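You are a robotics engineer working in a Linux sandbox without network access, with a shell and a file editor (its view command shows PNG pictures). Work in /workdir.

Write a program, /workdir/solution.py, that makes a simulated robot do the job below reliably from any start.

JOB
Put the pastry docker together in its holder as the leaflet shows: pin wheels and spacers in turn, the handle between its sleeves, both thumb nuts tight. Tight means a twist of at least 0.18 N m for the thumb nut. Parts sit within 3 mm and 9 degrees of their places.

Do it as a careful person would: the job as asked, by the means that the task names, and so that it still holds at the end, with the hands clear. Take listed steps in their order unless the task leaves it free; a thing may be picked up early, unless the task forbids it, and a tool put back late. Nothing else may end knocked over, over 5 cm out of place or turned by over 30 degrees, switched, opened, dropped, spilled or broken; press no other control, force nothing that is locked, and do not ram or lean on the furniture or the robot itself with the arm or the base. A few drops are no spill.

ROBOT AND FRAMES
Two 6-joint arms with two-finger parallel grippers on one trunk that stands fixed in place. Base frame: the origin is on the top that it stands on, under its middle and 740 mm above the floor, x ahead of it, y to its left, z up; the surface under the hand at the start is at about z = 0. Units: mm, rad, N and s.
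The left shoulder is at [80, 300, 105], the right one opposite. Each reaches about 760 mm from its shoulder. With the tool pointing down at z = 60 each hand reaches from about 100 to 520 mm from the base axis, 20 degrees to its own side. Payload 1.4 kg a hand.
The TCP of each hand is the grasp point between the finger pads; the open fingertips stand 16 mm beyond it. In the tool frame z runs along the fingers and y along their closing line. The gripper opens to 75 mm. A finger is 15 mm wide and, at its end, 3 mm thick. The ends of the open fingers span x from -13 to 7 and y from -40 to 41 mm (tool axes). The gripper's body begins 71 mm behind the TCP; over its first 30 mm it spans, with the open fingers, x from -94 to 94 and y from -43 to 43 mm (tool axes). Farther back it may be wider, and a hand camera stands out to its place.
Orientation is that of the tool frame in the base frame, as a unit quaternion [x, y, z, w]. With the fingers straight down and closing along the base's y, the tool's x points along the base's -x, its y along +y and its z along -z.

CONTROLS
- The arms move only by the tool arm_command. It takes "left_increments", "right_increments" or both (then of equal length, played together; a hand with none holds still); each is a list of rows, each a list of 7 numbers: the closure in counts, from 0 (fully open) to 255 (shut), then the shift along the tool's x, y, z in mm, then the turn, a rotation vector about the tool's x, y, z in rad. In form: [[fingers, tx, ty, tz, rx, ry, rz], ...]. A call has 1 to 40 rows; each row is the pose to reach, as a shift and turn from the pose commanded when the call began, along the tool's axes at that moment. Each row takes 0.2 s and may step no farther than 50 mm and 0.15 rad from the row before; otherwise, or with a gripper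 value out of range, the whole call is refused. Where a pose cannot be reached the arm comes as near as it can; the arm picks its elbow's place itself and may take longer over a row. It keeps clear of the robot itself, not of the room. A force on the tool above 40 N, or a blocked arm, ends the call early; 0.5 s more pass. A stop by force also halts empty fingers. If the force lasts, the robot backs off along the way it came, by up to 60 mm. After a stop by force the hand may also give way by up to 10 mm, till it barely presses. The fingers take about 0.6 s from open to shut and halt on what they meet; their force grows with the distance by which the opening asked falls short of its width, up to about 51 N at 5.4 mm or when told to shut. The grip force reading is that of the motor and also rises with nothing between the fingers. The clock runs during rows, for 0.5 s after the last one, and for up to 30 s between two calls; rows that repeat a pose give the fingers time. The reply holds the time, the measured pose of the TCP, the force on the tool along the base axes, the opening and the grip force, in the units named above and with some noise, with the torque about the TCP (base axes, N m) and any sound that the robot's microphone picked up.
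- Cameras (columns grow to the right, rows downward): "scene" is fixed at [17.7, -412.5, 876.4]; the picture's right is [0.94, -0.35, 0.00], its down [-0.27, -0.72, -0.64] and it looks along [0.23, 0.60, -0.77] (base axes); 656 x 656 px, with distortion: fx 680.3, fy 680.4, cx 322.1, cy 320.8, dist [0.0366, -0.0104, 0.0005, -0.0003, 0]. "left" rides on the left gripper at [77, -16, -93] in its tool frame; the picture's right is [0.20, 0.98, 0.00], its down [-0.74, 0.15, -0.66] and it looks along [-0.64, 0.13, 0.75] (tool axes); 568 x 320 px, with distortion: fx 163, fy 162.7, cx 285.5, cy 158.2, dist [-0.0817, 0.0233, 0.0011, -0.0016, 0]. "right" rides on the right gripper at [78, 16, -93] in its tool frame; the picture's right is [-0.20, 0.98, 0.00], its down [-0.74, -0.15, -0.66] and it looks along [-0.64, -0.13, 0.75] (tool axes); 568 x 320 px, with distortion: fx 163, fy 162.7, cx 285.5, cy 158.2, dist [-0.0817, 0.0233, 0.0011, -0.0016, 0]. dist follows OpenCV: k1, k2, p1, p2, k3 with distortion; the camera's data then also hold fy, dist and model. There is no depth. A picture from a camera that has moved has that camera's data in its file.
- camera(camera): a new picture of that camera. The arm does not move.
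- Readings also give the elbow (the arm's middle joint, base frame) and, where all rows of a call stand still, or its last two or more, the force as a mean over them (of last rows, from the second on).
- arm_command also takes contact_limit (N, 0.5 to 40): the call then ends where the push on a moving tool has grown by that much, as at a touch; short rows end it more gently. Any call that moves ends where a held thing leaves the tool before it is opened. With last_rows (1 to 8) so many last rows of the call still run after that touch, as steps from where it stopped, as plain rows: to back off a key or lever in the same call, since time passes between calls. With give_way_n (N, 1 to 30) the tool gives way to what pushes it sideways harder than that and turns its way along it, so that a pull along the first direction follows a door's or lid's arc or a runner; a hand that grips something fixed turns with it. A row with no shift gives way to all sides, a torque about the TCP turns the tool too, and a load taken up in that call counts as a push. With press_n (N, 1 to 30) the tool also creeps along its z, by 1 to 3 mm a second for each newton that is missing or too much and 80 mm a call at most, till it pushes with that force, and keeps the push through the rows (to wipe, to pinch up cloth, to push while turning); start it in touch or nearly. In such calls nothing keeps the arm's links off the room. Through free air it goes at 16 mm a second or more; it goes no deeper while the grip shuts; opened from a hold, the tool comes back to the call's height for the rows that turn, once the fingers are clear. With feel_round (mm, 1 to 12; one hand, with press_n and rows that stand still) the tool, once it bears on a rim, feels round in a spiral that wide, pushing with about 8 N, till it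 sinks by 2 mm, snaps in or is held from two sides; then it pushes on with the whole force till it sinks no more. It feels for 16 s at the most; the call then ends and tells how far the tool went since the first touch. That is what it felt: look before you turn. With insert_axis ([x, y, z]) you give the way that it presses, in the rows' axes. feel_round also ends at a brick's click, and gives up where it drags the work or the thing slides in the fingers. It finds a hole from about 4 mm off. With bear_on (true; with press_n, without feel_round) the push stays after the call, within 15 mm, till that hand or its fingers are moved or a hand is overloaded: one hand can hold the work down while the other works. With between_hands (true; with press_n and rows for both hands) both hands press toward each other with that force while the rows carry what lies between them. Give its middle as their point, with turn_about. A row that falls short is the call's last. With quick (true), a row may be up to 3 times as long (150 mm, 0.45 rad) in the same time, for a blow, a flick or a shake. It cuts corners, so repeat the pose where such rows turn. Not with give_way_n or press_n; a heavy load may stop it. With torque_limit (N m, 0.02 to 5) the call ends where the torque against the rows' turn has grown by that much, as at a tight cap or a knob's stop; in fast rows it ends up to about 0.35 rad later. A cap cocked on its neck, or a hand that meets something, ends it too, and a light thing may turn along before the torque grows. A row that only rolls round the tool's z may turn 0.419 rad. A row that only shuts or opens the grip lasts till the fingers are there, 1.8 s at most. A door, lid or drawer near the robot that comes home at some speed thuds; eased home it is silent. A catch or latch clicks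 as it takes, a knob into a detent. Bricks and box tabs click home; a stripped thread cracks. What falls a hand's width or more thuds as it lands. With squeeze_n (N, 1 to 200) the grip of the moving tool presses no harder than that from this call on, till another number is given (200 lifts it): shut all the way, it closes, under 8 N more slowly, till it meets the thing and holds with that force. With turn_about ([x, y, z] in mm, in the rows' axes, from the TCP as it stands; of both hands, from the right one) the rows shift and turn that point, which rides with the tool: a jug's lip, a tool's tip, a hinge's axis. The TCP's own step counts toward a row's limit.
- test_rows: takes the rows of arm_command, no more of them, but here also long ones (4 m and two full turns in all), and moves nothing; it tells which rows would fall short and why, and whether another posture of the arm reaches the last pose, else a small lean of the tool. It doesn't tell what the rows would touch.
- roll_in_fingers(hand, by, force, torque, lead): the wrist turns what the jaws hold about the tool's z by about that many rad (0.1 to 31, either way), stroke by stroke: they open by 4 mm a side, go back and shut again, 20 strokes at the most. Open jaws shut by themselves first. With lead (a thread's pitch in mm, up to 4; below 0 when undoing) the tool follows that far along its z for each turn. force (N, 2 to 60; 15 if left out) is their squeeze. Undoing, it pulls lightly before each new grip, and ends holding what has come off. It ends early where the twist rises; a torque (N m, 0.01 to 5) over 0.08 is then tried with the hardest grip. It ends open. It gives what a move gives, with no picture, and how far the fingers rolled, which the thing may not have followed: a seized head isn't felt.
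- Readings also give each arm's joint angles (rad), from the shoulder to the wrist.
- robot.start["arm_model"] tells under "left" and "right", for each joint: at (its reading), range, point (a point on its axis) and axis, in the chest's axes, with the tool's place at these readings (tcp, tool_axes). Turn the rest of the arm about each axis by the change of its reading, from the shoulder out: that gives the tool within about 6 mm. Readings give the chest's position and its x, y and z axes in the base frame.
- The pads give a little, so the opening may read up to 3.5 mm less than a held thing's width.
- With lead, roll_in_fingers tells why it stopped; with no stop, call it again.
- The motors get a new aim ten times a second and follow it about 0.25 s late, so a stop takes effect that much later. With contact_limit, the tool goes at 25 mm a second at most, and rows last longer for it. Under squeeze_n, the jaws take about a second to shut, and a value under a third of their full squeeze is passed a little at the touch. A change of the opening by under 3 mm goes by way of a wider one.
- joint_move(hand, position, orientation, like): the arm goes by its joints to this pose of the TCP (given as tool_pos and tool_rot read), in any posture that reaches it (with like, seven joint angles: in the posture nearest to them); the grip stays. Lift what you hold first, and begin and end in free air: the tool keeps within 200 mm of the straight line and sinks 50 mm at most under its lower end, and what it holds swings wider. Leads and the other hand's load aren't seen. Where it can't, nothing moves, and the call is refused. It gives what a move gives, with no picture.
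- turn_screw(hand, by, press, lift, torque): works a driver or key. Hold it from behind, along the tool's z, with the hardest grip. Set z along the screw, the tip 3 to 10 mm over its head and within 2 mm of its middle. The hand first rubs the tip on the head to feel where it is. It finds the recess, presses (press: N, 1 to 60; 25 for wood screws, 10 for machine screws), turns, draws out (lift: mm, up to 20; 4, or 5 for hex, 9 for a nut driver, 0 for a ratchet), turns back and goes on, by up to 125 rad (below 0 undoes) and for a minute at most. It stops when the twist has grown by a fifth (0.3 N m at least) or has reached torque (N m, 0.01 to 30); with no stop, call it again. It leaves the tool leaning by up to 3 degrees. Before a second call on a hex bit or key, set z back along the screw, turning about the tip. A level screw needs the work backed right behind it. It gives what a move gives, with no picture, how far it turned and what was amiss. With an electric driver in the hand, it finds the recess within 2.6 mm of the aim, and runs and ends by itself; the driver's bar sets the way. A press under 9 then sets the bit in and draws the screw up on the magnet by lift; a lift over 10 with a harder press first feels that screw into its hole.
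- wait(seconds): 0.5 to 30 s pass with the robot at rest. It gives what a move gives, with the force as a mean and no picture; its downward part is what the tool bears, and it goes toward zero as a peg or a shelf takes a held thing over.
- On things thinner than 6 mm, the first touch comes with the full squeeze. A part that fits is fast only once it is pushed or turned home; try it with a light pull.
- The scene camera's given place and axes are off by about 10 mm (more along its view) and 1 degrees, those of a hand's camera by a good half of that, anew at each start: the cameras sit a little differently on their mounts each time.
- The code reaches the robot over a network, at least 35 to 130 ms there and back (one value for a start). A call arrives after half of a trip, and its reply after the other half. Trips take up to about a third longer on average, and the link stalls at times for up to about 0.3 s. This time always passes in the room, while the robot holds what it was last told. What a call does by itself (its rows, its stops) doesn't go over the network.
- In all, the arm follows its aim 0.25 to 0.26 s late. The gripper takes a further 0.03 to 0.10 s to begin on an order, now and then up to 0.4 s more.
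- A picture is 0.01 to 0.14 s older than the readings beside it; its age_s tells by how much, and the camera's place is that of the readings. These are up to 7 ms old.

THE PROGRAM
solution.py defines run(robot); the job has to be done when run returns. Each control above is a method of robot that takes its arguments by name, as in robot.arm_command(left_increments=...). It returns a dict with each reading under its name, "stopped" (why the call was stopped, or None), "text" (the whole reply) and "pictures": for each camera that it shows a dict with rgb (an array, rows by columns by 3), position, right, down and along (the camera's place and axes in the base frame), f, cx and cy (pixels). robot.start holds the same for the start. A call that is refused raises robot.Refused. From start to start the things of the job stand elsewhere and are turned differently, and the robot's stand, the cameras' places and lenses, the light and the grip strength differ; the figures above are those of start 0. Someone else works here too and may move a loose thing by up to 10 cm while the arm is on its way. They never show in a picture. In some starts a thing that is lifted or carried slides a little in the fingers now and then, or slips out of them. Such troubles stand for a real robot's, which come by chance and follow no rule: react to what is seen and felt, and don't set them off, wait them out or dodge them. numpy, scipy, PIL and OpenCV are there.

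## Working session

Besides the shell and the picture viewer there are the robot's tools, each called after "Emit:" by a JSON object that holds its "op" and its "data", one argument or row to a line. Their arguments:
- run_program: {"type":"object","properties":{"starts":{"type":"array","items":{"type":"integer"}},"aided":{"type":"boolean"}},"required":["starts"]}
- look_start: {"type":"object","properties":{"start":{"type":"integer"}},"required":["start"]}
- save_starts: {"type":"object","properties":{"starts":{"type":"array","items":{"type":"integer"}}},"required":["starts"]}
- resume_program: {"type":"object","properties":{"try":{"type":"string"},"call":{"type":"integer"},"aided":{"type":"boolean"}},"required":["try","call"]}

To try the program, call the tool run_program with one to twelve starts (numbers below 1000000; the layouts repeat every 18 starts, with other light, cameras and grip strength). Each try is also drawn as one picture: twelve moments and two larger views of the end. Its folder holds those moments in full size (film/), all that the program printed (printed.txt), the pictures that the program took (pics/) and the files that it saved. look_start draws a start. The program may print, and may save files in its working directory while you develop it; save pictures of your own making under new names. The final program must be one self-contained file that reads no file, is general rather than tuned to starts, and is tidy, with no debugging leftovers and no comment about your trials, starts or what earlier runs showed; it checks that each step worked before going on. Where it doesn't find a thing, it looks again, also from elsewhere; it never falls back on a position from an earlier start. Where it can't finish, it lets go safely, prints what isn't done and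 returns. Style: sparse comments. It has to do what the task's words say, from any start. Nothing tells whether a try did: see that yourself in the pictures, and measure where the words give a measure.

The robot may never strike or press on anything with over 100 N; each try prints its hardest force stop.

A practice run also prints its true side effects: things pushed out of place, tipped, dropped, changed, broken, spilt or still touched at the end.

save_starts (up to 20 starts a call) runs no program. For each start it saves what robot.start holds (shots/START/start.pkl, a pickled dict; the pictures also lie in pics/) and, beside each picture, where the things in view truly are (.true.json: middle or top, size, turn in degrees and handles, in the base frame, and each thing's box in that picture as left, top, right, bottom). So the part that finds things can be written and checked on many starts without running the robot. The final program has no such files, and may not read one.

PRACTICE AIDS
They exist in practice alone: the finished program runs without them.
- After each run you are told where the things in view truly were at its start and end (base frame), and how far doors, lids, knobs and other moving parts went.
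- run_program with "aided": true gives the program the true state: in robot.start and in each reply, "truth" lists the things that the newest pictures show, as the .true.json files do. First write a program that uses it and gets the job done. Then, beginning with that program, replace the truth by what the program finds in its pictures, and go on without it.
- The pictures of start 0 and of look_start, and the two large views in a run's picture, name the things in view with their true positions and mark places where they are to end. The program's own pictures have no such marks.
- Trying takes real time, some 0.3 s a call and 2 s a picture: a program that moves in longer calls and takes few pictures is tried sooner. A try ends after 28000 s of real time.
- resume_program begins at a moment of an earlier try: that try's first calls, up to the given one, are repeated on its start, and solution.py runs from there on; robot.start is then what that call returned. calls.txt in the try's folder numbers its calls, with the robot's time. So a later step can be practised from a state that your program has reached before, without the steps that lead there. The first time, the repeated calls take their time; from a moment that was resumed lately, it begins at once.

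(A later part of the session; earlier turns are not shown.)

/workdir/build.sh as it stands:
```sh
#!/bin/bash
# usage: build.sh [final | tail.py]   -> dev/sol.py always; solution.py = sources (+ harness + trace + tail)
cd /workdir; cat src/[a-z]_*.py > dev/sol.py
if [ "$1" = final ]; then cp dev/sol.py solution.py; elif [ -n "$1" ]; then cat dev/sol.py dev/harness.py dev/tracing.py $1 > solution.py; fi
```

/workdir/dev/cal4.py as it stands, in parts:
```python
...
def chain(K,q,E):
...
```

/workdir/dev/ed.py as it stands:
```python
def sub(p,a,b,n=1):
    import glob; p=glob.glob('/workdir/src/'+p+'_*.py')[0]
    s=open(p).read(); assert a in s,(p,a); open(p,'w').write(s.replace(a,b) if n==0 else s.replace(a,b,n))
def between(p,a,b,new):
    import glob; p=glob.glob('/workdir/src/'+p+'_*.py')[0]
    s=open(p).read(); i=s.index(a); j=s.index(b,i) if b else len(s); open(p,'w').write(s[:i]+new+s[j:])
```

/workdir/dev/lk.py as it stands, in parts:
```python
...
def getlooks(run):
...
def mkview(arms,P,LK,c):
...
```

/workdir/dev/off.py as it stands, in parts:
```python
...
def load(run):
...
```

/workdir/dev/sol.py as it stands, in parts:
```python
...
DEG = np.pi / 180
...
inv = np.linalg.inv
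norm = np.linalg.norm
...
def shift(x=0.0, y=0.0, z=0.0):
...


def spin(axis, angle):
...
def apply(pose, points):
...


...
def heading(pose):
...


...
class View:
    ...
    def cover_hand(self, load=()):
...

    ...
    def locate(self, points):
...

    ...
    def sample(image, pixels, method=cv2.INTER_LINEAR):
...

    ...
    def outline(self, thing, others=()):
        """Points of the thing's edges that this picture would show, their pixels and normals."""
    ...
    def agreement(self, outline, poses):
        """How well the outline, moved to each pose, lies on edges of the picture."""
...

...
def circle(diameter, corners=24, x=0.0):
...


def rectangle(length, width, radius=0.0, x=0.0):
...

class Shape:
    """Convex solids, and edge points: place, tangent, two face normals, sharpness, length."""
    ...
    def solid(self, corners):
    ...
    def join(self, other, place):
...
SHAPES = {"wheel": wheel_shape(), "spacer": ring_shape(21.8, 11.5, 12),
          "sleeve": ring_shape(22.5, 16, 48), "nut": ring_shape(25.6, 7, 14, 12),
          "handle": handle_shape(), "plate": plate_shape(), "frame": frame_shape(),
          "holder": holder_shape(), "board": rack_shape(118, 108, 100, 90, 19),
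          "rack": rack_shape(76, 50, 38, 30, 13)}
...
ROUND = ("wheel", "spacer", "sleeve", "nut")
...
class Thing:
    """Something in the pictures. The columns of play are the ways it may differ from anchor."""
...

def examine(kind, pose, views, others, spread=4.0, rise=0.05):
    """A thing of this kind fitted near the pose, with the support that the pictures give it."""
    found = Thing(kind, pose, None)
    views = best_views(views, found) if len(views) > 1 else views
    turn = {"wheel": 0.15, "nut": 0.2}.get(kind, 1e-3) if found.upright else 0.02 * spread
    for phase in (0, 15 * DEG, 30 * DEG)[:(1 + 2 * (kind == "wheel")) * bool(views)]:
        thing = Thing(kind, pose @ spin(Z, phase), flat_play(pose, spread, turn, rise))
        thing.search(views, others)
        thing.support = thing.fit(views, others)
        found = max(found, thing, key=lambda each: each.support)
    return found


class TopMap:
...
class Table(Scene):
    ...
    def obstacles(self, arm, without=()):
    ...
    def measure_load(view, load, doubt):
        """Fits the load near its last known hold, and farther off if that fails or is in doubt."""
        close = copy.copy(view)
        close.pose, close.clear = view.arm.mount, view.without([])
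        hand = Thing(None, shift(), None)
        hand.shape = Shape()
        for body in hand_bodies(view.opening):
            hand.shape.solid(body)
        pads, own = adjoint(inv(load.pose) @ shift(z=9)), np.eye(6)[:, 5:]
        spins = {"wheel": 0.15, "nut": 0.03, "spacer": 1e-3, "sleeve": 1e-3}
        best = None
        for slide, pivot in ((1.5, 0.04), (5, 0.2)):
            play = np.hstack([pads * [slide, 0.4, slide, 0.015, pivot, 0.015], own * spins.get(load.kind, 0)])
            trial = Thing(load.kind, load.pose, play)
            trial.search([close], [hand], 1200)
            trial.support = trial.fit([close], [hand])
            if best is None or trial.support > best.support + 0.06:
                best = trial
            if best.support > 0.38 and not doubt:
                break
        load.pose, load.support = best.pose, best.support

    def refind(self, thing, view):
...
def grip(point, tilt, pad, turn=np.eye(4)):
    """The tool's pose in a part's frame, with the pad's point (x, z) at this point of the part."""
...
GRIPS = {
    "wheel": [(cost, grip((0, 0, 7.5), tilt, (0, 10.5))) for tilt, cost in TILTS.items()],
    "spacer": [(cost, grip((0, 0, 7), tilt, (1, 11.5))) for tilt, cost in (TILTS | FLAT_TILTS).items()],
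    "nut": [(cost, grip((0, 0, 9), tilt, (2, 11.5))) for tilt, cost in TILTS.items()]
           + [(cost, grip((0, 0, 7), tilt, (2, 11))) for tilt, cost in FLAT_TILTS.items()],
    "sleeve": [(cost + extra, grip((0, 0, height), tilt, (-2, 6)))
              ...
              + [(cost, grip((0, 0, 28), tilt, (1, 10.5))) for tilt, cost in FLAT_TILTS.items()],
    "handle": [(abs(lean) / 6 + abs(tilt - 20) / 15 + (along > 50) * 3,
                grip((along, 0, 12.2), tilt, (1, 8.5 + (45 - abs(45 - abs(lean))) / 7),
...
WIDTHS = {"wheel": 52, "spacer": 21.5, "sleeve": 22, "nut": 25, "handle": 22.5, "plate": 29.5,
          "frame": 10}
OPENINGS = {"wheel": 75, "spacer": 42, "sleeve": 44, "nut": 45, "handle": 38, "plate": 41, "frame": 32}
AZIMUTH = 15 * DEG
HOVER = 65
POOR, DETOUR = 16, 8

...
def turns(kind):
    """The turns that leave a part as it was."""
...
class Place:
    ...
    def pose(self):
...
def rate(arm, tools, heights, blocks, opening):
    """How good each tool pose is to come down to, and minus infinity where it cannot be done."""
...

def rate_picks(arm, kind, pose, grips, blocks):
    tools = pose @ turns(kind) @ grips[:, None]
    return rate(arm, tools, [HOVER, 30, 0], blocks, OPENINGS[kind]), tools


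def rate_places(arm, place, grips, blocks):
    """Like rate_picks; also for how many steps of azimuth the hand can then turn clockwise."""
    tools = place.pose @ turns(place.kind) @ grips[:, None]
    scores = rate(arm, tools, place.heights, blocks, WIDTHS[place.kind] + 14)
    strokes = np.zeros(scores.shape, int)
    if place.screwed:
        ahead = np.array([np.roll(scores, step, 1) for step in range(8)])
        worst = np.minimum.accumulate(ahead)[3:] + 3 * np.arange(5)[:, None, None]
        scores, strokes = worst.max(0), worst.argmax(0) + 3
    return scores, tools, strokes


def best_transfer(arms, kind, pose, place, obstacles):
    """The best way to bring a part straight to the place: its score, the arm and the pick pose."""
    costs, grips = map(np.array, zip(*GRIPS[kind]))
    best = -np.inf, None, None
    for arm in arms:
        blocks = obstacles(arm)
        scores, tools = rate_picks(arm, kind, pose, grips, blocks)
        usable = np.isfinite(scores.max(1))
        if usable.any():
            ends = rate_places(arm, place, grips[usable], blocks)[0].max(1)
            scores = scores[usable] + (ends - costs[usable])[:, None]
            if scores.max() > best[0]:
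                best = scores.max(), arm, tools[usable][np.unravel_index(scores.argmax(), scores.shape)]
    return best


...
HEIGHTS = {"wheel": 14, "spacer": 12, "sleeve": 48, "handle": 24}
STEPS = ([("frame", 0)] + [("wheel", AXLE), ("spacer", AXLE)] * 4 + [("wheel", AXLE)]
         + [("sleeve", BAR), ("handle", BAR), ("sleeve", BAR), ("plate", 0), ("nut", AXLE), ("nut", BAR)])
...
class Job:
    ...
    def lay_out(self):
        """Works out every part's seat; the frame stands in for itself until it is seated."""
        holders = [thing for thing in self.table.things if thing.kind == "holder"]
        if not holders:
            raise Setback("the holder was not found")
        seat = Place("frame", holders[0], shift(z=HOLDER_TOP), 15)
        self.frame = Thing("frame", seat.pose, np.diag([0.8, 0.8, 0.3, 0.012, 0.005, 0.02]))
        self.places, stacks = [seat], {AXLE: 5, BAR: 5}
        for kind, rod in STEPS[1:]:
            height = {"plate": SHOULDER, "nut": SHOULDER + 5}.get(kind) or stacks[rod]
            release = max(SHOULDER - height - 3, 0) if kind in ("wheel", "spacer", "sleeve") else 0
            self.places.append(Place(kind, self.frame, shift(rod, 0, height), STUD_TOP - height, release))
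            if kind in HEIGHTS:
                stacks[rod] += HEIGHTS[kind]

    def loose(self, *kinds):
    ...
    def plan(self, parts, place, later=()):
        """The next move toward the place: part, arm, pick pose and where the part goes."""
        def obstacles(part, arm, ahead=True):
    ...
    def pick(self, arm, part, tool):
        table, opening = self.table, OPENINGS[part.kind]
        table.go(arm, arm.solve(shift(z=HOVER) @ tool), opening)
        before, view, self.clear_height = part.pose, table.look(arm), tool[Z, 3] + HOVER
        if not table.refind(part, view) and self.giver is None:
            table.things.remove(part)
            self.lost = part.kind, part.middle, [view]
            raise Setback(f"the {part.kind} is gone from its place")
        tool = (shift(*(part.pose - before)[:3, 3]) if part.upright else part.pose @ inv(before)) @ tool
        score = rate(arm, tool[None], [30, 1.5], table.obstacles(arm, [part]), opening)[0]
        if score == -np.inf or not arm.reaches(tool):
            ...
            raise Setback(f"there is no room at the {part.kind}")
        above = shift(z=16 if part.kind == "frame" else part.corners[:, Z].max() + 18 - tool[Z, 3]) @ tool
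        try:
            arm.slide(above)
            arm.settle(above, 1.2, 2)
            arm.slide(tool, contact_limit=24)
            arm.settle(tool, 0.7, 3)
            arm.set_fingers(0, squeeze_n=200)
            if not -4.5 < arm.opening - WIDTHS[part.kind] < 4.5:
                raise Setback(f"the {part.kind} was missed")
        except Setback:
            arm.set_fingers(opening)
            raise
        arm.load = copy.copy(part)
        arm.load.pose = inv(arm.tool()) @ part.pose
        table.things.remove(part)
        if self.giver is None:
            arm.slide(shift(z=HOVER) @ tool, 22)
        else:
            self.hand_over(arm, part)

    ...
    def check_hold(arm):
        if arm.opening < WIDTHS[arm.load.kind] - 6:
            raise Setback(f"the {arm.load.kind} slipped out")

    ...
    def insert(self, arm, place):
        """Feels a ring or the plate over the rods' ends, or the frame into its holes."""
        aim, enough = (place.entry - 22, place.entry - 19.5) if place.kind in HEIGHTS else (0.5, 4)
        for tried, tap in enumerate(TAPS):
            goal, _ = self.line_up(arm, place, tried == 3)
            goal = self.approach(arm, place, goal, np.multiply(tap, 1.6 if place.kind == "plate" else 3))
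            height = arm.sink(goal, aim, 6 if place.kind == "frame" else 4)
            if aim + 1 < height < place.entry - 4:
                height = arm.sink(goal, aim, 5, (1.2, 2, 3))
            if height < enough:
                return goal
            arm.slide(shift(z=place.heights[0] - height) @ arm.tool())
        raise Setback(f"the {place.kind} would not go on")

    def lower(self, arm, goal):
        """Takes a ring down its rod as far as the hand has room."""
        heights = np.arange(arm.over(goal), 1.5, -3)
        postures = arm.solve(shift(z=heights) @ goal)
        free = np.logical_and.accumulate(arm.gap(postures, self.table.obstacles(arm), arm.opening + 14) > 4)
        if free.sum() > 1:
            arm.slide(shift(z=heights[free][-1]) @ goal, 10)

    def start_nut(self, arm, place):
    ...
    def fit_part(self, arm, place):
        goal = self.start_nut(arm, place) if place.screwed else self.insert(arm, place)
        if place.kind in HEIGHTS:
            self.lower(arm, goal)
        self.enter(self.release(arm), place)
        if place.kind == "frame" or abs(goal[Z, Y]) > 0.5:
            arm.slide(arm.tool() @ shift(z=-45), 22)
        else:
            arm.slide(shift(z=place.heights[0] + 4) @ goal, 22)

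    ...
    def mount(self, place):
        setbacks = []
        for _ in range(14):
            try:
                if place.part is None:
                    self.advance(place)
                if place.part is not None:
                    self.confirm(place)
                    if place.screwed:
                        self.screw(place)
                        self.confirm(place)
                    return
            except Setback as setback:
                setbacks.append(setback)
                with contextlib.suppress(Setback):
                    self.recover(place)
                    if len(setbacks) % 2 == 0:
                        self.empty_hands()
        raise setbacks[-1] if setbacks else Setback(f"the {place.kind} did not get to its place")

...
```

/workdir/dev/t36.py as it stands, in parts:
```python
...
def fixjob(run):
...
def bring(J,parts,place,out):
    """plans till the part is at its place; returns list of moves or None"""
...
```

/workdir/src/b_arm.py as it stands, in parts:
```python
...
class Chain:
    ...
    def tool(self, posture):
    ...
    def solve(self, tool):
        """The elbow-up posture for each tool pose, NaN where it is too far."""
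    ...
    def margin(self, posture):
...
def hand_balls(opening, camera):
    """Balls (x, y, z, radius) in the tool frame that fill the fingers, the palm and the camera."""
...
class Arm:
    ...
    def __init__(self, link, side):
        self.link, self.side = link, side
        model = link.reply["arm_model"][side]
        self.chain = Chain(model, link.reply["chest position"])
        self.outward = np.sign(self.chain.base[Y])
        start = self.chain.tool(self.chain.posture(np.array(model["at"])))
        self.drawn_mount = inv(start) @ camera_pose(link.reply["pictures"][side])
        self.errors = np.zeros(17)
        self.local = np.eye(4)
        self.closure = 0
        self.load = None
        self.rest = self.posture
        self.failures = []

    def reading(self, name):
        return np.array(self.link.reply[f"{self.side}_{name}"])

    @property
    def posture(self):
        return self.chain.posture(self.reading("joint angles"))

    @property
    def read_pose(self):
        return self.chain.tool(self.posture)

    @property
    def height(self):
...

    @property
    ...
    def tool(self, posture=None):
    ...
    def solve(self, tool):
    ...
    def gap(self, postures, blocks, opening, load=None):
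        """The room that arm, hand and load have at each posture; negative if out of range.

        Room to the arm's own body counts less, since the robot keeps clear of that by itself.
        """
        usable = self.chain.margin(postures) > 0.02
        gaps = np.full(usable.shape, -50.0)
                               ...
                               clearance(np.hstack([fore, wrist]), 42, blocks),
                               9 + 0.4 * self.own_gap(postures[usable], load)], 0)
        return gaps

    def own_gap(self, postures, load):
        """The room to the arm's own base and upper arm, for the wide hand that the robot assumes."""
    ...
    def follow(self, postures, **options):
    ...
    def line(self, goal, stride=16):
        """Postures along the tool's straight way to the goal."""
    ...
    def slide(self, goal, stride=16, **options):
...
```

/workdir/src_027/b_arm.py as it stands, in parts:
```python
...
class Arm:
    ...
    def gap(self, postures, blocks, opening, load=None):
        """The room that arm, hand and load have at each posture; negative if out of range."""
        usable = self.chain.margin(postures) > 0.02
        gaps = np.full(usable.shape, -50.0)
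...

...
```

```bash
cd /workdir/dev; cat > t46.py <<'E'
from lk import *
Q=shift(z=12)@spin(X,np.pi/2)@shift(z=-12)
hole=Shape().hole(rectangle(11.3,11.3),24,0)
for b in SHAPES['handle'].bodies: hole.solid(b)
SHAPES['hole']=hole
def dark(v,pose,others):
    """redness contrast between rim and middle for the four faces"""
    out=[]
    for k in range(4):
        P=pose@shift(z=12)@spin(X,k*np.pi/2)@shift(z=11.7)
        eye=apply(inv(P),v.pose[:3,3]); c=eye[2]/norm(eye)
        inner=np.insert(circle(7,8),2,0,1); outer=np.insert(rectangle(17,17,3),2,0,1)
        (pi,si),(po,so)=v.locate(apply(P,inner)),v.locate(apply(P,outer))
        if c<0.4 or not si.all() or so.mean()<0.7: out.append(np.nan); continue
        a=v.sample(v.image,pi[None])[0]; b=v.sample(v.image,po[None])[0][so]
        out.append(np.median(norm(np.log((a+20)/(np.median(b,0)+20)),axis=1)))
    return np.array(out)
for run in sys.argv[1:]:
    r,arms,P,LK=getlooks(run); n=0
    for c,l in LK.items():
        H=[p for k,p,_ in l['things'] if k=='handle' and p[2,3]<30]
        if not H or norm(H[0][:3,3]-l['pose'][:3,3])>330: continue
        v,l=mkview(arms,P,LK,c)
        if l['load']: v.cover_hand(Thing(*l['load'],None).bodies)
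        T=[Thing(kk,p,None) for kk,p,lm in l['things'] if kk!='handle']
        h=examine('handle',H[0],[v],T,2); 
        if h.support<0.4: continue
        S=[]
        for p in (h.pose,h.pose@Q):
            t=Thing('hole',p,None); o=v.outline(t,T); S.append((len(o),v.agreement(o,p[None])[0] if len(o) else 0))
        if S[0][0]+S[1][0]==0: continue
        print(run,c,'d %.0f'%norm(H[0][:3,3]-l['pose'][:3,3]),'up' if abs(H[0][2,2])>.7 else 'LYING','%.2f'%h.support,' '.join('n%d %.2f'%(n,s/max(n,1)) for n,s in S),np.round(dark(v,h.pose,T),2).tolist()); n+=1
        if n>5: break
E
python3 t46.py 34.29 34.30 34.31 34.32 34.34 34.38 34.39 34.40 34.41 34.45
```

```text
34.29 104 d 222 up 0.88 n19 0.62 n0 0.00 [1.2, nan, nan, nan]
34.29 420 d 181 up 0.79 n32 0.80 n22 0.42 [1.68, nan, nan, nan]
34.30 84 d 324 up 0.67 n23 0.63 n0 0.00 [1.2, nan, nan, nan]
34.30 95 d 312 up 0.61 n16 0.50 n15 0.37 [1.04, nan, nan, 0.47]
34.30 111 d 217 up 0.72 n30 0.71 n26 0.25 [1.5, nan, nan, nan]
34.30 122 d 315 up 0.94 n31 0.73 n0 0.00 [1.91, nan, nan, nan]
34.30 135 d 326 up 0.90 n28 0.68 n29 0.85 [1.69, nan, nan, nan]
34.30 407 d 223 up 0.85 n19 0.58 n0 0.00 [1.45, nan, nan, nan]
34.31 84 d 186 up 0.83 n31 0.78 n24 0.20 [1.78, 0.09, nan, nan]
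34.31 97 d 249 up 0.72 n0 0.00 n10 0.09 [nan, nan, nan, nan]
34.31 114 d 272 up 0.78 n19 0.61 n18 0.20 [nan, nan, nan, 0.09]
34.31 126 d 258 up 0.88 n26 0.77 n21 0.62 [2.01, nan, nan, nan]
34.31 135 d 273 up 0.77 n24 0.73 n20 0.47 [1.93, nan, nan, nan]
34.31 318 d 298 up 0.75 n12 0.40 n13 0.26 [nan, 0.09, nan, nan]
34.32 95 d 219 up 0.91 n28 0.80 n16 0.53 [2.48, nan, nan, nan]
34.32 105 d 209 up 0.91 n30 0.76 n17 0.67 [2.44, nan, nan, nan]
34.32 113 d 209 up 0.89 n30 0.75 n17 0.60 [2.48, nan, nan, nan]
34.32 121 d 221 up 0.95 n27 0.73 n0 0.00 [2.31, nan, nan, nan]
34.32 212 d 324 up 0.76 n20 0.66 n15 0.65 [1.68, nan, nan, nan]
34.32 224 d 327 up 0.77 n19 0.63 n15 0.67 [1.67, nan, nan, nan]
34.34 84 d 194 up 0.86 n18 0.82 n21 0.05 [nan, nan, nan, nan]
34.34 107 d 295 up 0.93 n21 0.70 n0 0.00 [nan, nan, nan, nan]
34.34 118 d 223 up 0.84 n16 0.78 n20 0.60 [nan, nan, nan, nan]
34.34 127 d 223 up 0.93 n29 0.84 n0 0.00 [2.29, nan, nan, nan]
34.34 287 d 281 up 0.85 n16 0.57 n14 0.84 [1.16, nan, nan, nan]
34.34 299 d 325 up 0.80 n25 0.75 n16 0.64 [1.98, nan, nan, nan]
34.38 103 d 233 up 0.92 n20 0.55 n0 0.00 [0.94, nan, nan, nan]
34.38 125 d 203 up 0.88 n25 0.72 n21 0.49 [1.43, nan, nan, nan]
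34.38 144 d 297 up 0.77 n4 0.18 n14 0.28 [nan, nan, nan, 0.25]
34.38 155 d 247 up 0.98 n19 0.73 n0 0.00 [1.78, nan, nan, nan]
34.38 425 d 276 up 0.79 n32 0.68 n29 0.10 [1.9, 0.07, nan, nan]
34.38 448 d 216 up 0.98 n18 0.62 n0 0.00 [1.54, nan, nan, nan]
34.39 96 d 231 up 0.90 n26 0.72 n18 0.66 [2.05, nan, nan, nan]
34.39 103 d 244 up 0.72 n22 0.74 n18 0.34 [1.83, 0.17, nan, nan]
34.39 194 d 324 up 0.72 n23 0.59 n18 0.23 [1.65, 0.1, nan, nan]
34.39 203 d 323 up 0.72 n23 0.61 n18 0.31 [1.64, 0.11, nan, nan]
34.39 324 d 308 up 0.98 n18 0.78 n0 0.00 [nan, nan, nan, nan]
34.39 337 d 308 up 0.95 n9 0.62 n0 0.00 [nan, nan, nan, nan]
34.40 309 d 321 up 0.62 n0 0.00 n8 0.02 [nan, nan, nan, nan]
34.40 416 d 203 up 0.87 n21 0.69 n0 0.00 [1.72, nan, nan, nan]
34.40 459 d 202 up 0.87 n21 0.72 n0 0.00 [1.37, nan, nan, nan]
34.41 103 d 174 up 0.83 n32 0.84 n26 0.36 [1.95, nan, nan, nan]
34.41 113 d 245 up 0.63 n11 0.72 n32 0.03 [nan, nan, nan, 0.09]
34.41 427 d 189 up 0.81 n32 0.76 n23 0.41 [1.54, nan, nan, nan]
34.45 95 d 248 up 0.85 n27 0.81 n14 0.12 [1.82, nan, nan, nan]
34.45 109 d 262 up 0.82 n32 0.74 n29 0.04 [1.65, nan, nan, 0.1]
34.45 121 d 303 up 0.87 n32 0.77 n0 0.00 [1.91, nan, nan, nan]
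34.45 408 d 210 up 0.78 n32 0.76 n0 0.00 [1.3, nan, nan, nan]
```

```bash
cd /workdir; cp -r src src_034; cd dev; python3 - <<'E'
from ed import *
sub('b','''        """The room that arm, hand and load have at each posture; negative if out of range.

        Room to the arm's own body counts less, since the robot keeps clear of that by itself.
        """
''','''        """The room that arm, hand and load have at each posture; negative if out of range."""
''')
sub('b','9 + 0.4 * self.own_gap(postures[usable], load)','self.own_gap(postures[usable], load) + 5')
sub('f','''def examine(kind''','''def with_bore(handle, views):
    """The handle's pose, rolled so that its bore lies where the pictures show a hole in its head."""
    rolls = shift(z=12) @ spin(X, np.arange(4) * np.pi / 2)
    spots = np.insert(np.vstack([circle(7, 20), rectangle(17, 17, 3)]), 2, 11.7, 1)
    votes = [0, 0]
    for view, (turn, face) in itertools.product(views, enumerate(handle @ rolls)):
        eye = apply(inv(face), view.pose[:3, 3]) - [0, 0, 11.7]
        pixels, seen = view.locate(apply(face, spots))
        if eye[Z] > 0.4 * norm(eye) and seen.all():
            middle, rim = np.split(np.log(view.sample(view.image, pixels[None])[0] + 20), 2)
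            votes[turn % 2] += np.median(norm(middle - np.median(rim, 0), axis=1)) - 0.55
    return handle @ rolls[np.argmax(votes)] @ shift(z=-12)


def examine(kind''')
sub('f','''        found = max(found, thing, key=lambda each: each.support)
''','''        found = max(found, thing, key=lambda each: each.support)
    if kind == "handle":
        found.pose = with_bore(found.pose, views)
''')
sub('g','''        load.pose, load.support = best.pose, best.support
''','''        load.pose = with_bore(best.pose, [close]) if load.kind == "handle" else best.pose
        load.support = best.support
''')
between('h','    "handle": [(abs(lean)','    "plate"','''    "handle": [(cost, grip((0, 0, 15), tilt, (-1, 7), spin(Z, turn)))
               for tilt, cost in {-28: 1, -20: 0, -12: 1, 8: 1, 20: 1, 28: 0, 35: 1}.items() for turn in (0, np.pi)]
              + [(15 + abs(lean) / 6 + abs(tilt - 20) / 15 + (along > 50) * 8,
                  grip((along, 0, 12.2), tilt, (1, 8.5 + (45 - abs(45 - abs(lean))) / 7),
                       spin(X, lean * DEG) @ spin(Z, turn)))
                 for lean in (0, -18, 18, -65, 65, -77, 77, 90) for turn in (0, np.pi)
                 for tilt in (-15, 5, 20, 35) for along in (48, 74)],
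''')
between('h','def rate_picks','def rate_places','''def rate_picks(arm, kind, pose, grips, blocks):
    """Scores and tool poses by grip and turn. In a corner, one finger may sweep a small part in."""
    tools = pose @ turns(kind) @ grips[:, None]
    scores = rate(arm, tools, [HOVER, 30, 0], blocks, OPENINGS[kind])
    if kind in ("spacer", "nut") and scores.max() < 8 and norm(pose[:2, 3] - arm.chain.base[:2]) < 160:
        beside = np.hstack([tools @ shift(y=side * SWEEP) for side in (-1, 1)])
        scores = np.hstack([scores, rate(arm, beside, [HOVER, 30, 0], blocks, 75) - 3])
        tools = np.hstack([tools, beside])
    return scores, tools


''')
sub('h','HOVER = 65\n','HOVER, SWEEP = 65, 20\n')
sub('h','''    costs, grips = map(np.array, zip(*GRIPS[kind]))
    best = -np.inf, None, None
''','''    costs, grips = map(np.array, zip(*GRIPS[kind]))
    costs = costs if place.entry else np.minimum(costs, 10)
    best = -np.inf, None, None
''')
sub('i','''        table, opening = self.table, OPENINGS[part.kind]
''','''        table = self.table
        aside = apply(inv(tool), part.middle)[Y] * (part.kind in ROUND)
        opening = min(OPENINGS[part.kind] + 2 * abs(aside), 75)
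''')
sub('i','arm.load.pose = inv(arm.tool()) @ part.pose','arm.load.pose = shift(y=-aside) @ inv(arm.tool()) @ part.pose')
sub('i','''        """Feels a ring or the plate over the rods' ends, or the frame into its holes."""
        aim, enough = (place.entry - 22, place.entry - 19.5) if place.kind in HEIGHTS else (0.5, 4)
''','''        """Feels a ring over its rod's shoulder, and any other part down to its seat."""
        aim, enough = (place.entry - 22, place.entry - 19.5) if place.kind in RINGS else (0.5, 4)
''')
sub('i','''            arm.slide(shift(z=heights[free][-1]) @ goal, 10)
''','''            arm.follow(arm.line(shift(z=heights[free][-1]) @ goal, 10), contact_limit=20)
''')
sub('i','''        if place.kind in HEIGHTS:
            self.lower''','''        if place.kind in RINGS:
            self.lower''')
sub('i','if kind in ("wheel", "spacer", "sleeve") else 0','if kind in RINGS else 0')
sub('i','STEPS = (','RINGS = ("wheel", "spacer", "sleeve")\nSTEPS = (')
sub('i','''        setbacks = []
        for _ in range(14):
            try:
''','''        setbacks, started = [], self.table.link.reply["time"]
        for _ in range(14):
            if self.table.link.reply["time"] > started + 1200:
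                break
            try:
''')
E
cd ..; ./build.sh; cd dev; cat > t47.py <<'E'
from t36 import *
for run in sys.argv[1:]:
    J=fixjob(run); T=J.table; out=[]; t=time.time()
    for place in J.places:
        if place.kind=='handle':
            part=J.loose('handle')[0]; p0=part.pose; mv=J.plan([part],place); m=bring(J,[part],place,out)
            h=inv(p0)@mv[2] if mv else None
            print(run,J.places[0].pose[:2,3].round(),'head %.0f'%np.degrees(heading(p0)),mv and h[:3,3].round(),'%.0fs'%(time.time()-t),'\n'.join(out)); break
        part=min(J.loose(place.kind),key=lambda p:p.middle[0]); part.pose=place.pose; part.landmark=False
E
ls ../runs | grep -E "^0(27|34)" | tr '\n' ' '; python3 t47.py 27.18 27.19 27.20 27.21 27.22 27.23 27.24 27.25 27.26 27.27 27.28 34.29 34.30 34.31 34.32 34.33 34.34 27.35
```

```text
027_start18 027_start19 027_start20 027_start21 027_start22 027_start23 027_start24 027_start25 027_start26 027_start27 027_start28 027_start35 034_start29 034_start30 034_start31 034_start32 034_start33 034_start34 034_start38 034_start39 034_start40 034_start41 034_start42 034_start45 27.18 [285. 172.] head 14 [ 4.  0. 21.] 2s   handle [168.  -9.] l t28 q[-74  17  19 -34 -28 -92] 15 | l t28 q[-45  19  17 -56  19  41] 17 st0 RELAY [364.   45.    0.1] 180
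  handle [305.  45.] r t35 q[ 55  31   2 -52 -29 -50] 16 | r t35 q[ 59  30 -13 -46  16  26] 14 st0 
27.19 [248. 310.] head -61 [74. -3. 23.] 11s   handle [126.  38.] l t19 q[-82  18  19 -30  21  21] 17 | l t19 q[-41 -26  43 -29  10 -52] 13 st0 
27.20 [271. 170.] head 0 [-2.  0. 22.] 2s   handle [260.   0.] r t8 q[ 62  17  17 -40  -7 -62] 17 | r t8 q[ 50  21  11 -36   8  85] 16 st0 RELAY [301.7 -41.7   0.1] 135
  handle [260.   0.] r t35 q[  57   25    8  -28  -34 -105] 13 | r t35 q[ 61  27 -10 -52  17  24] 14 st0 
27.21 [278.  67.] head -100 [ 5.  0. 20.] 0s   handle [ 261. -116.] r t35 q[ 43  -2  44 -73  22  34] 17 | r t35 q[ 52  10  13 -55  22  33] 13 st0 Traceback (most recent call last):
  File "/workdir/dev/t47.py", line 9, in <module>
    part=min(J.loose(place.kind),key=lambda p:p.middle[0]); part.pose=place.pose; part.landmark=False
ValueError: min() iterable argument is empty
```

```bash
cd /workdir/dev; echo "27.18 27.19 34.38 34.39 34.40 34.41 34.42 27.25 27.26 34.45 27.28 34.29 34.30 34.31 34.32 34.33 34.34 27.35" > all.txt; python3 t47.py $(cat all.txt | cut -d' ' -f5-)
```

```text
34.40 [269.  77.] head -16 [ 4. -0. 21.] 0s   handle [ 157. -152.] r t28 q[ 60 -15  51 -30  27 107] 13 | r t28 q[ 54  16   3 -43  16  35] 10 st0 
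34.41 [274. 373.] head -74 [52. -3. 22.] 14s   handle [176. 193.] l t23 q[-66   0  46 -35  20  -4] 13 | l t23 q[-30 -19  43 -33  23 -59] 14 st0 
34.42 [281.  74.] head -158 [ 5. -0. 20.] 0s   handle [ 295. -237.] r t35 q[ 14  -9  52 -76   4   2] 19 | r t35 q[ 51  12  11 -50  21  31] 14 st0 
27.25 [278.  75.] head -126 [-4.  0. 21.] 0s   handle [ 168. -157.] l t28 q[-66  30   0 -47 -25 -57] 16 | l t28 q[-44   2  19 -44 -21 -42] 8 st0 
27.26 [281. -25.] head -162 [50. -0. 21.] 0s   handle [ 147. -142.] r t20 q[ 61 -22  55 -47 -14 -39] 17 | r t20 q[ 38   1  20 -31  15  54] 14 st0 
34.45 [290. -16.] head -90 [-1. -0. 22.] 4s   handle [ 192. -343.] r t20 q[ 40  -9  55 -28 -16  54] 10 | r t20 q[-18  14  30 -23   8 -20] 15 st0 RELAY [ 256.7 -311.7    0.1] 135
  handle [ 215. -270.] r t35 q[ 11 -29  63 -51 -30 -46] 16 | r t35 q[ 38   1  24 -44  26  52] 12 st0 
27.28 [ 278. -124.] head -150 [ 2. -0. 22.] 0s   handle [ 210. -387.] r t28 q[-49 -20  64 -50  25 -99] 15 | r t28 q[  7  -9  38 -32  26 -94] 11 st0 
34.29 [284. 173.] head 137 [ 5.  0. 20.] 0s   handle [166. -87.] r t35 q[  65    2   38  -27  -36 -112] 11 | r t35 q[ 60  30 -14 -46  14  25] 14 st0 
34.30 [279. -25.] head 96 [ 5.  0. 20.] 0s   handle [ 284. -247.] r t35 q[  13   -1   42  -34  -35 -104] 14 | r t35 q[ 38  -2  26 -46  27  42] 13 st0 
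34.31 [287. -33.] head -103 [ 5.  0. 20.] 0s   handle [ 287. -275.] r t35 q[  6  -7  47 -51  33  65] 16 | r t35 q[ 38  -2  26 -46  27  43] 13 st0 
34.32 [271.  15.] head -51 [ 5.  0. 20.] 0s   handle [ 262. -137.] r t35 q[ 38   3  36 -42  35  85] 15 | r t35 q[ 47   1  22 -54  23  31] 14 st0 
34.33 [275. 170.] head -76 [ 5.  0. 20.] 0s   handle [259. -43.] r t35 q[ 51  10  30 -66  29  48] 16 | r t35 q[ 60  27 -10 -51  18  25] 14 st0 
34.34 [279.  77.] head -66 [ 5. -0. 20.] 0s   handle [ 237. -110.] r t35 q[ 45  -1  42 -53  33  66] 16 | r t35 q[ 51  13  10 -49  22  36] 14 st0 
27.35 [284. 272.] head -138 [48. -3. 23.] 10s   handle [168. 132.] l t19 q[-65 -29  61 -49  -2 -70] 16 | l t19 q[-37 -17  37 -36   4 -52] 16 st0 
```

```bash
cd /workdir/dev; cat > t48.py <<'E'
from t36 import *
from t30 import reasons
for run in sys.argv[1:]:
    J=fixjob(run); T=J.table; print(run,J.places[0].pose[:2,3],np.degrees(heading(J.places[0].pose)).round())
    for place in J.places:
        if place.kind=='handle':
            part=J.loose('handle')[0]
            for arm in T.arms:
              B=T.obstacles(arm,[part])
              for turn in (0,np.pi):
                for tilt in (-35,-28,-20,-12,20,28,35,42):
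                    tool=place.pose@grip((0,0,15),tilt,(-1,7),spin(Z,turn)); P=arm.solve(shift(z=np.array(place.heights)+3)@tool); m=np.degrees(arm.chain.margin(P))
                    if m.min()>-12: print('  ',arm.side[0],round(turn),tilt,'m',m,'gap',arm.gap(P,B,36),np.degrees(P[0]).round())
            break
        part=min(J.loose(place.kind),key=lambda p:p.middle[0]); part.pose=place.pose; part.landmark=False
E
python3 t48.py 27.19 34.41 27.35 27.26
```

```text
27.19 [247.9 309.7] -92.0
   l 0 -12 m [-11.8  -9.8  10.6] gap [-50.  -50.    7.9] [-26. -10.  10.  10.  14. -65.]
   l 3 -12 m [-11.2  -9.2  11.2] gap [-50.  -50.   -8.8] [ 19. -13.  12.   9.  -8.  69.]
34.41 [273.9 373.2] -89.0
   l 0 -35 m [-4.6 -2.6 18.4] gap [-50.  -50.   13.1] [-24.  -4.  15.   3.  33. -62.]
   l 0 -28 m [-3.4 -1.4 19.4] gap [-50.  -50.   13.1] [-20.  -6.  13.   1.  27. -68.]
   l 0 -20 m [-2.6 -0.6 20. ] gap [-50.  -50.   13.1] [-15.  -8.  11.   1.  20. -74.]
   l 0 -12 m [-2.4 -0.4 20.1] gap [-50. -50.   7.] [-10.  -9.   9.   0.  13. -80.]
   l 0 20 m [-9.1 -7.1 11.7] gap [-50.  -50.    2.3] [  15.   -7.    3.    7.  -18. -106.]
   l 3 -28 m [-9.8 -7.7 12.7] gap [-50.  -50.  -13.1] [ 36.   4.   3.   8. -21.  50.]
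   l 3 -20 m [-7.3 -5.3 15.3] gap [-50.  -50.   -9.4] [ 33.   0.   3.   5. -15.  56.]
   l 3 -12 m [-5.2 -3.1 17.4] gap [-50.  -50.   -9.3] [28. -3.  3.  3. -9. 61.]
   l 3 20 m [-2.4 -0.4 19.9] gap [-50.  -50.    2.3] [  5. -10.   6.   0.  21.  84.]
   l 3 28 m [-3.8 -1.8 18.5] gap [-50.  -50.    6.3] [ -1. -10.   7.   2.  29.  91.]
   l 3 35 m [-6.  -4.  16.4] gap [-50.  -50.   10.2] [-6. -9.  7.  4. 36. 97.]
   l 3 42 m [-9.1 -7.1 13. ] gap [-50.  -50.   11.7] [-12.  -7.   8.   7.  42. 105.]
27.35 [283.5 271.9] -91.0
   l 0 -20 m [-11.2  -9.1  11.4] gap [-50. -50.  13.] [-34.   5.  -1.   9.  14. -52.]
   l 0 -12 m [-8.8 -6.7 13.8] gap [-50.  -50.    7.9] [-30.   1.  -1.   7.   8. -57.]
   l 0 20 m [-4.5 -2.4 17.9] gap [-50.  -50.    2.8] [ -8.  -7.   3.   2. -22. -78.]
   l 0 28 m [-5.3 -3.3 17.1] gap [-50.  -50.    5.4] [ -2.  -7.   4.   3. -30. -85.]
   l 0 35 m [-6.9 -4.9 15.5] gap [-50.  -50.   -2.3] [  3.  -7.   5.   5. -37. -91.]
   l 0 42 m [-9.4 -7.4 13.1] gap [-50.  -50.  -10.3] [  8.  -5.   7.   7. -43. -97.]
   l 3 -35 m [-5.8 -3.8 17. ] gap [-50.  -50.  -15.9] [ 19.  -2.  13.   4. -34.  69.]
   l 3 -28 m [-5.  -3.  17.7] gap [-50. -50. -13.] [ 16.  -4.  11.   3. -28.  75.]
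   l 3 -20 m [-4.6 -2.6 18. ] gap [-50.  -50.   -8.8] [ 11.  -6.   9.   3. -21.  81.]
   l 3 -12 m [-4.8 -2.8 17.7] gap [-50.  -50.   -8.8] [  6.  -7.   7.   3. -14.  86.]
27.26 [280.8 -24.8] -89.0
   l 0 20 m [ 5.   7.9 31. ] gap [23.4 17.4  2.3] [-58.  30. -42.  -7. -10. -30.]
   l 0 28 m [17.9 20.4 41.8] gap [23.3 17.3  5.4] [-56.  21. -27. -20. -15. -30.]
   l 0 35 m [28.3 30.5 51.3] gap [23.3 17.4 -3.2] [-54.  14. -15. -30. -19. -30.]
   l 0 42 m [38.4 40.5 61.1] gap [ 23.4  17.4 -10.8] [-52.   8.  -5. -40. -24. -29.]
   r 0 -35 m [1.1 1.1 0.9] gap [-50. -50. -50.] [  26.   -8.   19.  -26.   31. -117.]
   r 0 -28 m [-0.3 -0.3 -0.4] gap [-50. -50. -50.] [  29.   -6.   13.  -20.   24. -118.]
   r 0 -20 m [-2.4 -2.4 -2.6] gap [-50. -50. -50.] [  32.   -2.    6.  -13.   17. -120.]
   r 0 -12 m [-5.  -5.  -5.2] gap [-50. -50. -50.] [  36.    2.   -1.   -6.    9. -123.]
   r 3 20 m [ 6.7  9.  29.9] gap [23.5 17.4  2.3] [ 44.   9. -13.  -9.  14.  47.]
   r 3 28 m [13.9 16.  36.7] gap [23.3 17.4  6.3] [ 41.   4.  -5. -16.  21.  49.]
   r 3 35 m [20.1 22.2 42.8] gap [23.3 17.3 10.2] [ 38.  -1.   1. -22.  27.  50.]
   r 3 42 m [26.4 28.5 49.2] gap [23.4 17.4 11.7] [ 35.  -5.   8. -28.  33.  50.]
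```

```bash
cd /workdir/dev; python3 - <<'E'
from ed import *
between('h','    "handle": [(cost, grip','    "plate"','''    "handle": [(cost, grip((0, 0, 15), tilt, (-1, 7), spin(Z, turn)))
               for tilt, cost in {-28: 1, -20: 0, -12: 1, 8: 1, 20: 1, 28: 0, 35: 1}.items() for turn in (0, np.pi)]
              + [(7 + abs(lean) / 6, grip((22, 0, 12.2), tilt, (1, 6.5 + abs(lean) / 9), spin(X, lean * DEG)))
                 for lean in (0, -12, 12, -20, 20, -28, 28) for tilt in (-20, -10, 0)]
              + [(20 + abs(tilt - 20) / 15 + along / 5 - abs(lean) / 8,
                  grip((along, 0, 12.2), tilt, (1, 8.5 + (45 - abs(45 - abs(lean))) / 7),
                       spin(X, lean * DEG) @ spin(Z, turn)))
                 for lean in (0, -18, 18, -65, 65, -77, 77, 90) for turn in (0, np.pi)
                 for tilt in (-15, 5, 20, 35) for along in (48, 74)],
''')
sub('i','''            if not -4.5 < arm.opening - WIDTHS[part.kind] < 4.5:''','''            if not -4.5 - 7 * (part.kind == "handle") < arm.opening - WIDTHS[part.kind] < 4.5:''')
sub('i','''        arm.load = copy.copy(part)
''','''        arm.load, arm.load_width = copy.copy(part), arm.opening
''')
sub('i','''        if arm.opening < WIDTHS[arm.load.kind] - 6:
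            raise''','''        if not arm.holds:
            raise''')
sub('i','''            if arm.opening < WIDTHS[arm.load.kind] - 6:''','''            if not arm.holds:''')
sub('b','''        self.load = None
''','''        self.load, self.load_width = None, 0
''')
sub('b','''    @property
    def mount(self):''','''    @property
    def holds(self):
        return self.opening > self.load_width - 5

    @property
    def mount(self):''')
E
cd ..; ./build.sh; cd dev; python3 t47.py 27.19 34.41 27.35 27.26 27.18 34.38 34.45; grep -h "picked" ../runs/034_start3[0-4]/trace.txt | awk '{print $NF}' | sort | uniq -c | sort -k2.2n | tr '\n' ' '; grep -h "load wheel" ../runs/034_start*/trace.txt | grep -o " w[0-9.]*" | sort | uniq -c | tr '\n' ' '
```

```text
27.19 [248. 310.] head -61 [74. -3. 23.] 34s   handle [126.  38.] l t19 q[-82  18  19 -30  21  21] 17 | l t19 q[-41 -26  43 -29  10 -52] 13 st0 
34.41 [274. 373.] head -74 [ 1.  0. 22.] 16s   handle [176. 193.] l t20 q[-50  -3  50 -30   9 -24] 13 | l t20 q[-48  12  32 -27   0   1] 17 st0 RELAY [173.3 176.7   0.1] -45
  handle [215. 135.] l t12 q[-56  -1  41 -40  12  10] 18 | l t12 q[ -9 -24  41 -31   3 -82] 14 st0 
27.35 [284. 272.] head -138 [23. -2. 20.] 1s   handle [168. 132.] l t12 q[-60 -22  58 -46   0 -75] 16 | l t12 q[-32 -12  33 -30   4 -56] 12 st0 
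27.26 [281. -25.] head -162 [48.  0. 21.] 11s   handle [ 147. -142.] r t5 q[ 52  -9  47 -40  -3 -32] 18 | r t5 q[ 29  -9  47 -40   1  19] 18 st0 RELAY [ 256.7 -183.3    0.1] -135
  handle [ 215. -225.] r t35 q[ 24 -28  64 -67  11  19] 16 | r t35 q[ 38  -1  25 -46  27  49] 13 st0 
27.18 [285. 172.] head 14 [ 4.  0. 21.] 4s   handle [168.  -9.] l t28 q[-74  17  19 -34 -28 -92] 15 | l t28 q[-45  19  17 -56  19  41] 17 st0 RELAY [364.   45.    0.1] 180
  handle [305.  45.] r t35 q[ 55  31   2 -52 -29 -50] 16 | r t35 q[ 59  30 -13 -46  16  26] 14 st0 
34.38 [270. 169.] head -135 [ 5.  0. 20.] 1s   handle [259. -45.] r t35 q[ 52   8  34 -80  -3  -6] 19 | r t35 q[ 61  27 -10 -52  17  24] 14 st0 
34.45 [290. -16.] head -90 [-1. -0. 22.] 9s   handle [ 192. -343.] r t20 q[ 40  -9  55 -28 -16  54] 10 | r t20 q[-18  14  30 -23   8 -20] 15 st0 RELAY [ 256.7 -311.7    0.1] 135
  handle [ 215. -270.] r t35 q[ 11 -29  63 -51 -30 -46] 16 | r t35 q[ 38   1  24 -44  26  52] 12 st0 
      1 w19.1       1 w19.4       1 w19.5       1 w19.6       1 w20.3       1 w20.8       1 w21.5       1 w21.6       1 w21.8       1 w21.9       1 w22.4       1 w22.6       1 w23.9       1 w24.0       1 w24.1       1 w24.2       1 w24.5       1 w24.8       1 w29.2       1 w29.8       1 w51.6       1 w51.7       1 w52.0       1 w52.2       1 w52.5       1 w52.9       1 w53.0       1 w53.1       1 w9.2       1 w9.3       1 w9.8       1 w9.9       2 w19.8       2 w20.4       2 w20.5       2 w20.6       2 w20.7       2 w20.9       2 w22.0       2 w22.1       2 w22.2       2 w22.3       2 w24.6       2 w51.8       2 w9.4       3 w19.3       3 w51.9       3 w52.8       4 w52.1       4 w52.3      59  w       1  w51.3       4  w51.6       3  w51.7       3  w51.8       4  w51.9       6  w52.0       4  w52.1       4  w52.2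       6  w52.3       1  w52.4       3  w52.5       4  w52.6       2  w52.7       8  w52.8       4  w52.9       1  w53.0       1  w53.1 
```

```bash
cd /workdir/dev; cat > t48.py <<'E'
from t36 import *
for run in sys.argv[1:]:
    J=fixjob(run); T=J.table; print(run,J.places[0].pose[:2,3],np.degrees(heading(J.places[0].pose)).round())
    for place in J.places:
        if place.kind=='handle':
            part=J.loose('handle')[0]
            for arm in T.arms[:1]:
              B=T.obstacles(arm,[part])
              for lean in (-20,20,-28,28,-35,35):
                for tilt in (-20,-10,0,10):
                    tool=place.pose@grip((22,0,12.2),tilt,(1,6.5+abs(lean)/9),spin(X,lean*DEG)); P=arm.solve(shift(z=np.array(place.heights)+3)@tool); m=np.degrees(arm.chain.margin(P))
                    hand=hand_balls(38,arm.drawn_mount[:3,3]); g=inv(place.pose)@tool; low=(apply(g,hand[:,:3])[:,2]-hand[:,3]).min()
                    hand=hand_balls(30,arm.drawn_mount[:3,3]); low2=(apply(g,hand[:,:3])[:,2]-hand[:,3]).min()
                    if m.min()>-12: print('  ',arm.side[0],lean,tilt,'m',m,'gap',arm.gap(P,B,36),np.degrees(P[0]).round(),'low %.1f %.1f'%(low,low2))
            break
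        part=min(J.loose(place.kind),key=lambda p:p.middle[0]); part.pose=place.pose; part.landmark=False
E
python3 t48.py 27.19; grep -o '"name": "[^"]*", "centre": [^]]*]' ../shots/1/pics/*.true.json | grep -i holder | head -3
```

```text
27.19 [247.9 309.7] -92.0
   l 20 -20 m [-3.3 -1.4 19.4] gap [-50. -50.  13.] [-45. -16.  20.   1.  31. -43.] low -0.6 0.8
   l 20 -10 m [ 1.   2.9 22.8] gap [-50.   20.4  13.2] [-40. -23.  21.  -3.  23. -52.] low -1.1 0.3
   l 20 0 m [ 4.4  6.2 25.2] gap [23.9 20.8 11.4] [-32. -29.  22.  -6.  13. -61.] low -1.5 -0.1
   l 20 10 m [ 6.2  7.9 26. ] gap [24.3 21.4  2.3] [-21. -33.  23.  -8.   0. -72.] low -1.7 -0.4
   l 28 -20 m [ 0.1  2.  22.9] gap [-50.   19.2  12. ] [-49. -20.  24.  -2.  37. -38.] low -2.3 -0.4
   l 28 -10 m [ 5.2  7.  26.8] gap [22.3 19.5 12.1] [-45. -28.  26.  -7.  29. -47.] low -2.7 -0.9
   l 28 0 m [ 9.4 11.1 29.4] gap [22.5 19.8 11.1] [-37. -35.  28. -11.  19. -58.] low -3.1 -1.2
   l 28 10 m [11.9 13.6 30.4] gap [22.8 20.3  1.7] [-25. -40.  29. -14.   5. -69.] low -3.3 -1.5
   l 35 -20 m [ 2.6  4.6 25.7] gap [21.2 18.6 11.2] [-54. -23.  28.  -5.  42. -33.] low -3.7 -1.4
   l 35 -10 m [ 8.4 10.2 29.9] gap [21.2 18.7 11.3] [-50. -32.  30. -10.  35. -43.] low -4.1 -1.8
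   l 35 0 m [13.4 15.  28. ] gap [21.3 19.  11.1] [-42. -40.  32. -15.  25. -55.] low -4.4 -2.1
   l 35 10 m [16.7 18.2 26. ] gap [21.5 19.4  2.1] [-30. -46.  34. -19.  10. -67.] low -4.6 -2.3
```

```bash
cd /workdir/dev; python3 - <<'E'
from ed import *
sub('h','''(1, 6.5 + abs(lean) / 9), spin(X, lean * DEG)))
                 for lean in (0, -12, 12, -20, 20, -28, 28) for tilt in (-20, -10, 0)]''','''(1, 6.5 + abs(lean) / 5.5), spin(X, lean * DEG)))
                 for lean in (0, -12, 12, -19, 19, -26, 26) for tilt in (-20, -10, 0)]''')
sub('h','"handle": 38, "plate": 41','"handle": 34, "plate": 41')
E
cd ..; ./build.sh; cd dev; python3 t47.py 27.19 34.41 27.35 27.26; python3 t36.py 34.42 34.33 34.31
```

```text
27.19 [248. 310.] head -61 [-2. -0. 22.] 12s   handle [126.  38.] l t8 q[-77  -6  44 -41   5  16] 18 | l t8 q[-31  -1  39 -41   1 -14] 18 st0 RELAY [263.3 176.7   0.1] -45
  handle [305. 135.] l t26 q[-48  13  29 -35  29   3] 18 | l t26 q[-36 -38  51 -31  17 -58] 11 st0 
34.41 [274. 373.] head -74 [ 1.  0. 22.] 12s   handle [176. 193.] l t20 q[-50  -3  50 -30   9 -24] 13 | l t20 q[-48  12  32 -27   0   1] 17 st0 RELAY [173.3 176.7   0.1] -45
  handle [215. 135.] l t12 q[-56  -1  41 -40  12  10] 18 | l t12 q[ -9 -24  41 -31   3 -82] 13 st0 
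27.35 [284. 272.] head -138 [25. -5. 22.] 0s   handle [168. 132.] l t28 q[-75 -30  67 -55  18 -60] 16 | l t28 q[-44 -15  40 -36  23 -44] 15 st0 
27.26 [281. -25.] head -162 [48.  0. 21.] 9s   handle [ 147. -142.] r t5 q[ 52  -9  47 -40  -3 -32] 18 | r t5 q[ 29  -9  47 -40   1  19] 18 st0 RELAY [ 256.7 -183.3    0.1] -135
  handle [ 215. -225.] r t35 q[ 24 -28  64 -67  11  19] 16 | r t35 q[ 38  -1  25 -46  27  49] 13 st0 
34.42 holder [281.3  73.9] 13s 31s 13/13 19/19 19/17 19/19 19/17 19/19 17/17 18/19 10/-inf 17/19 19/19 19/14 19/18 13/15 17/20 17/22
  spacer [118. 364.] l t28 q[ 24   4  49 -28  11 -22] 10 | l t28 q[-54  37 -27  12  15 -34] -inf st0 
34.33 holder [275. 170.] 16s 39s 19/17 19/19 19/18 19/19 17/17 19/19 13/16 18/19 14/-inf 6/19 19/19 16/14 19/19 13/11 17/19 12/21
  frame  [ 412. -165.] r t26 q[ 20  16  17 -45  26  68] 16 | r t64 q[ 85   2  50 -65 -62 102] 13 st0 RELAY [260. -30.  55.] -90
  frame  [260. -30.] l t28 q[-54   4   1 -33  -5  -3] 19 | l t28 q[-17 -20  28 -29 -20 -37] 17 st0 
  spacer [122. 351.] l t28 q[ 38   6  46 -25  -5   9] 14 | l t28 q[-48  13   8   1  16 -37] -inf st0 
  wheel  [199. 230.] l t40 q[  2 -44  69 -44 -37 -58] 6 | l t40 q[-21 -35  40 -44  -7  -5] 19 st0 
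34.31 holder [287.1 -33.3] 3s 11s 11/12 19/19 19/17 19/19 19/17 19/19 19/17 19/19 19/17 15/11 19/19 16/13 19/19 10/13 19/21 17/21
```

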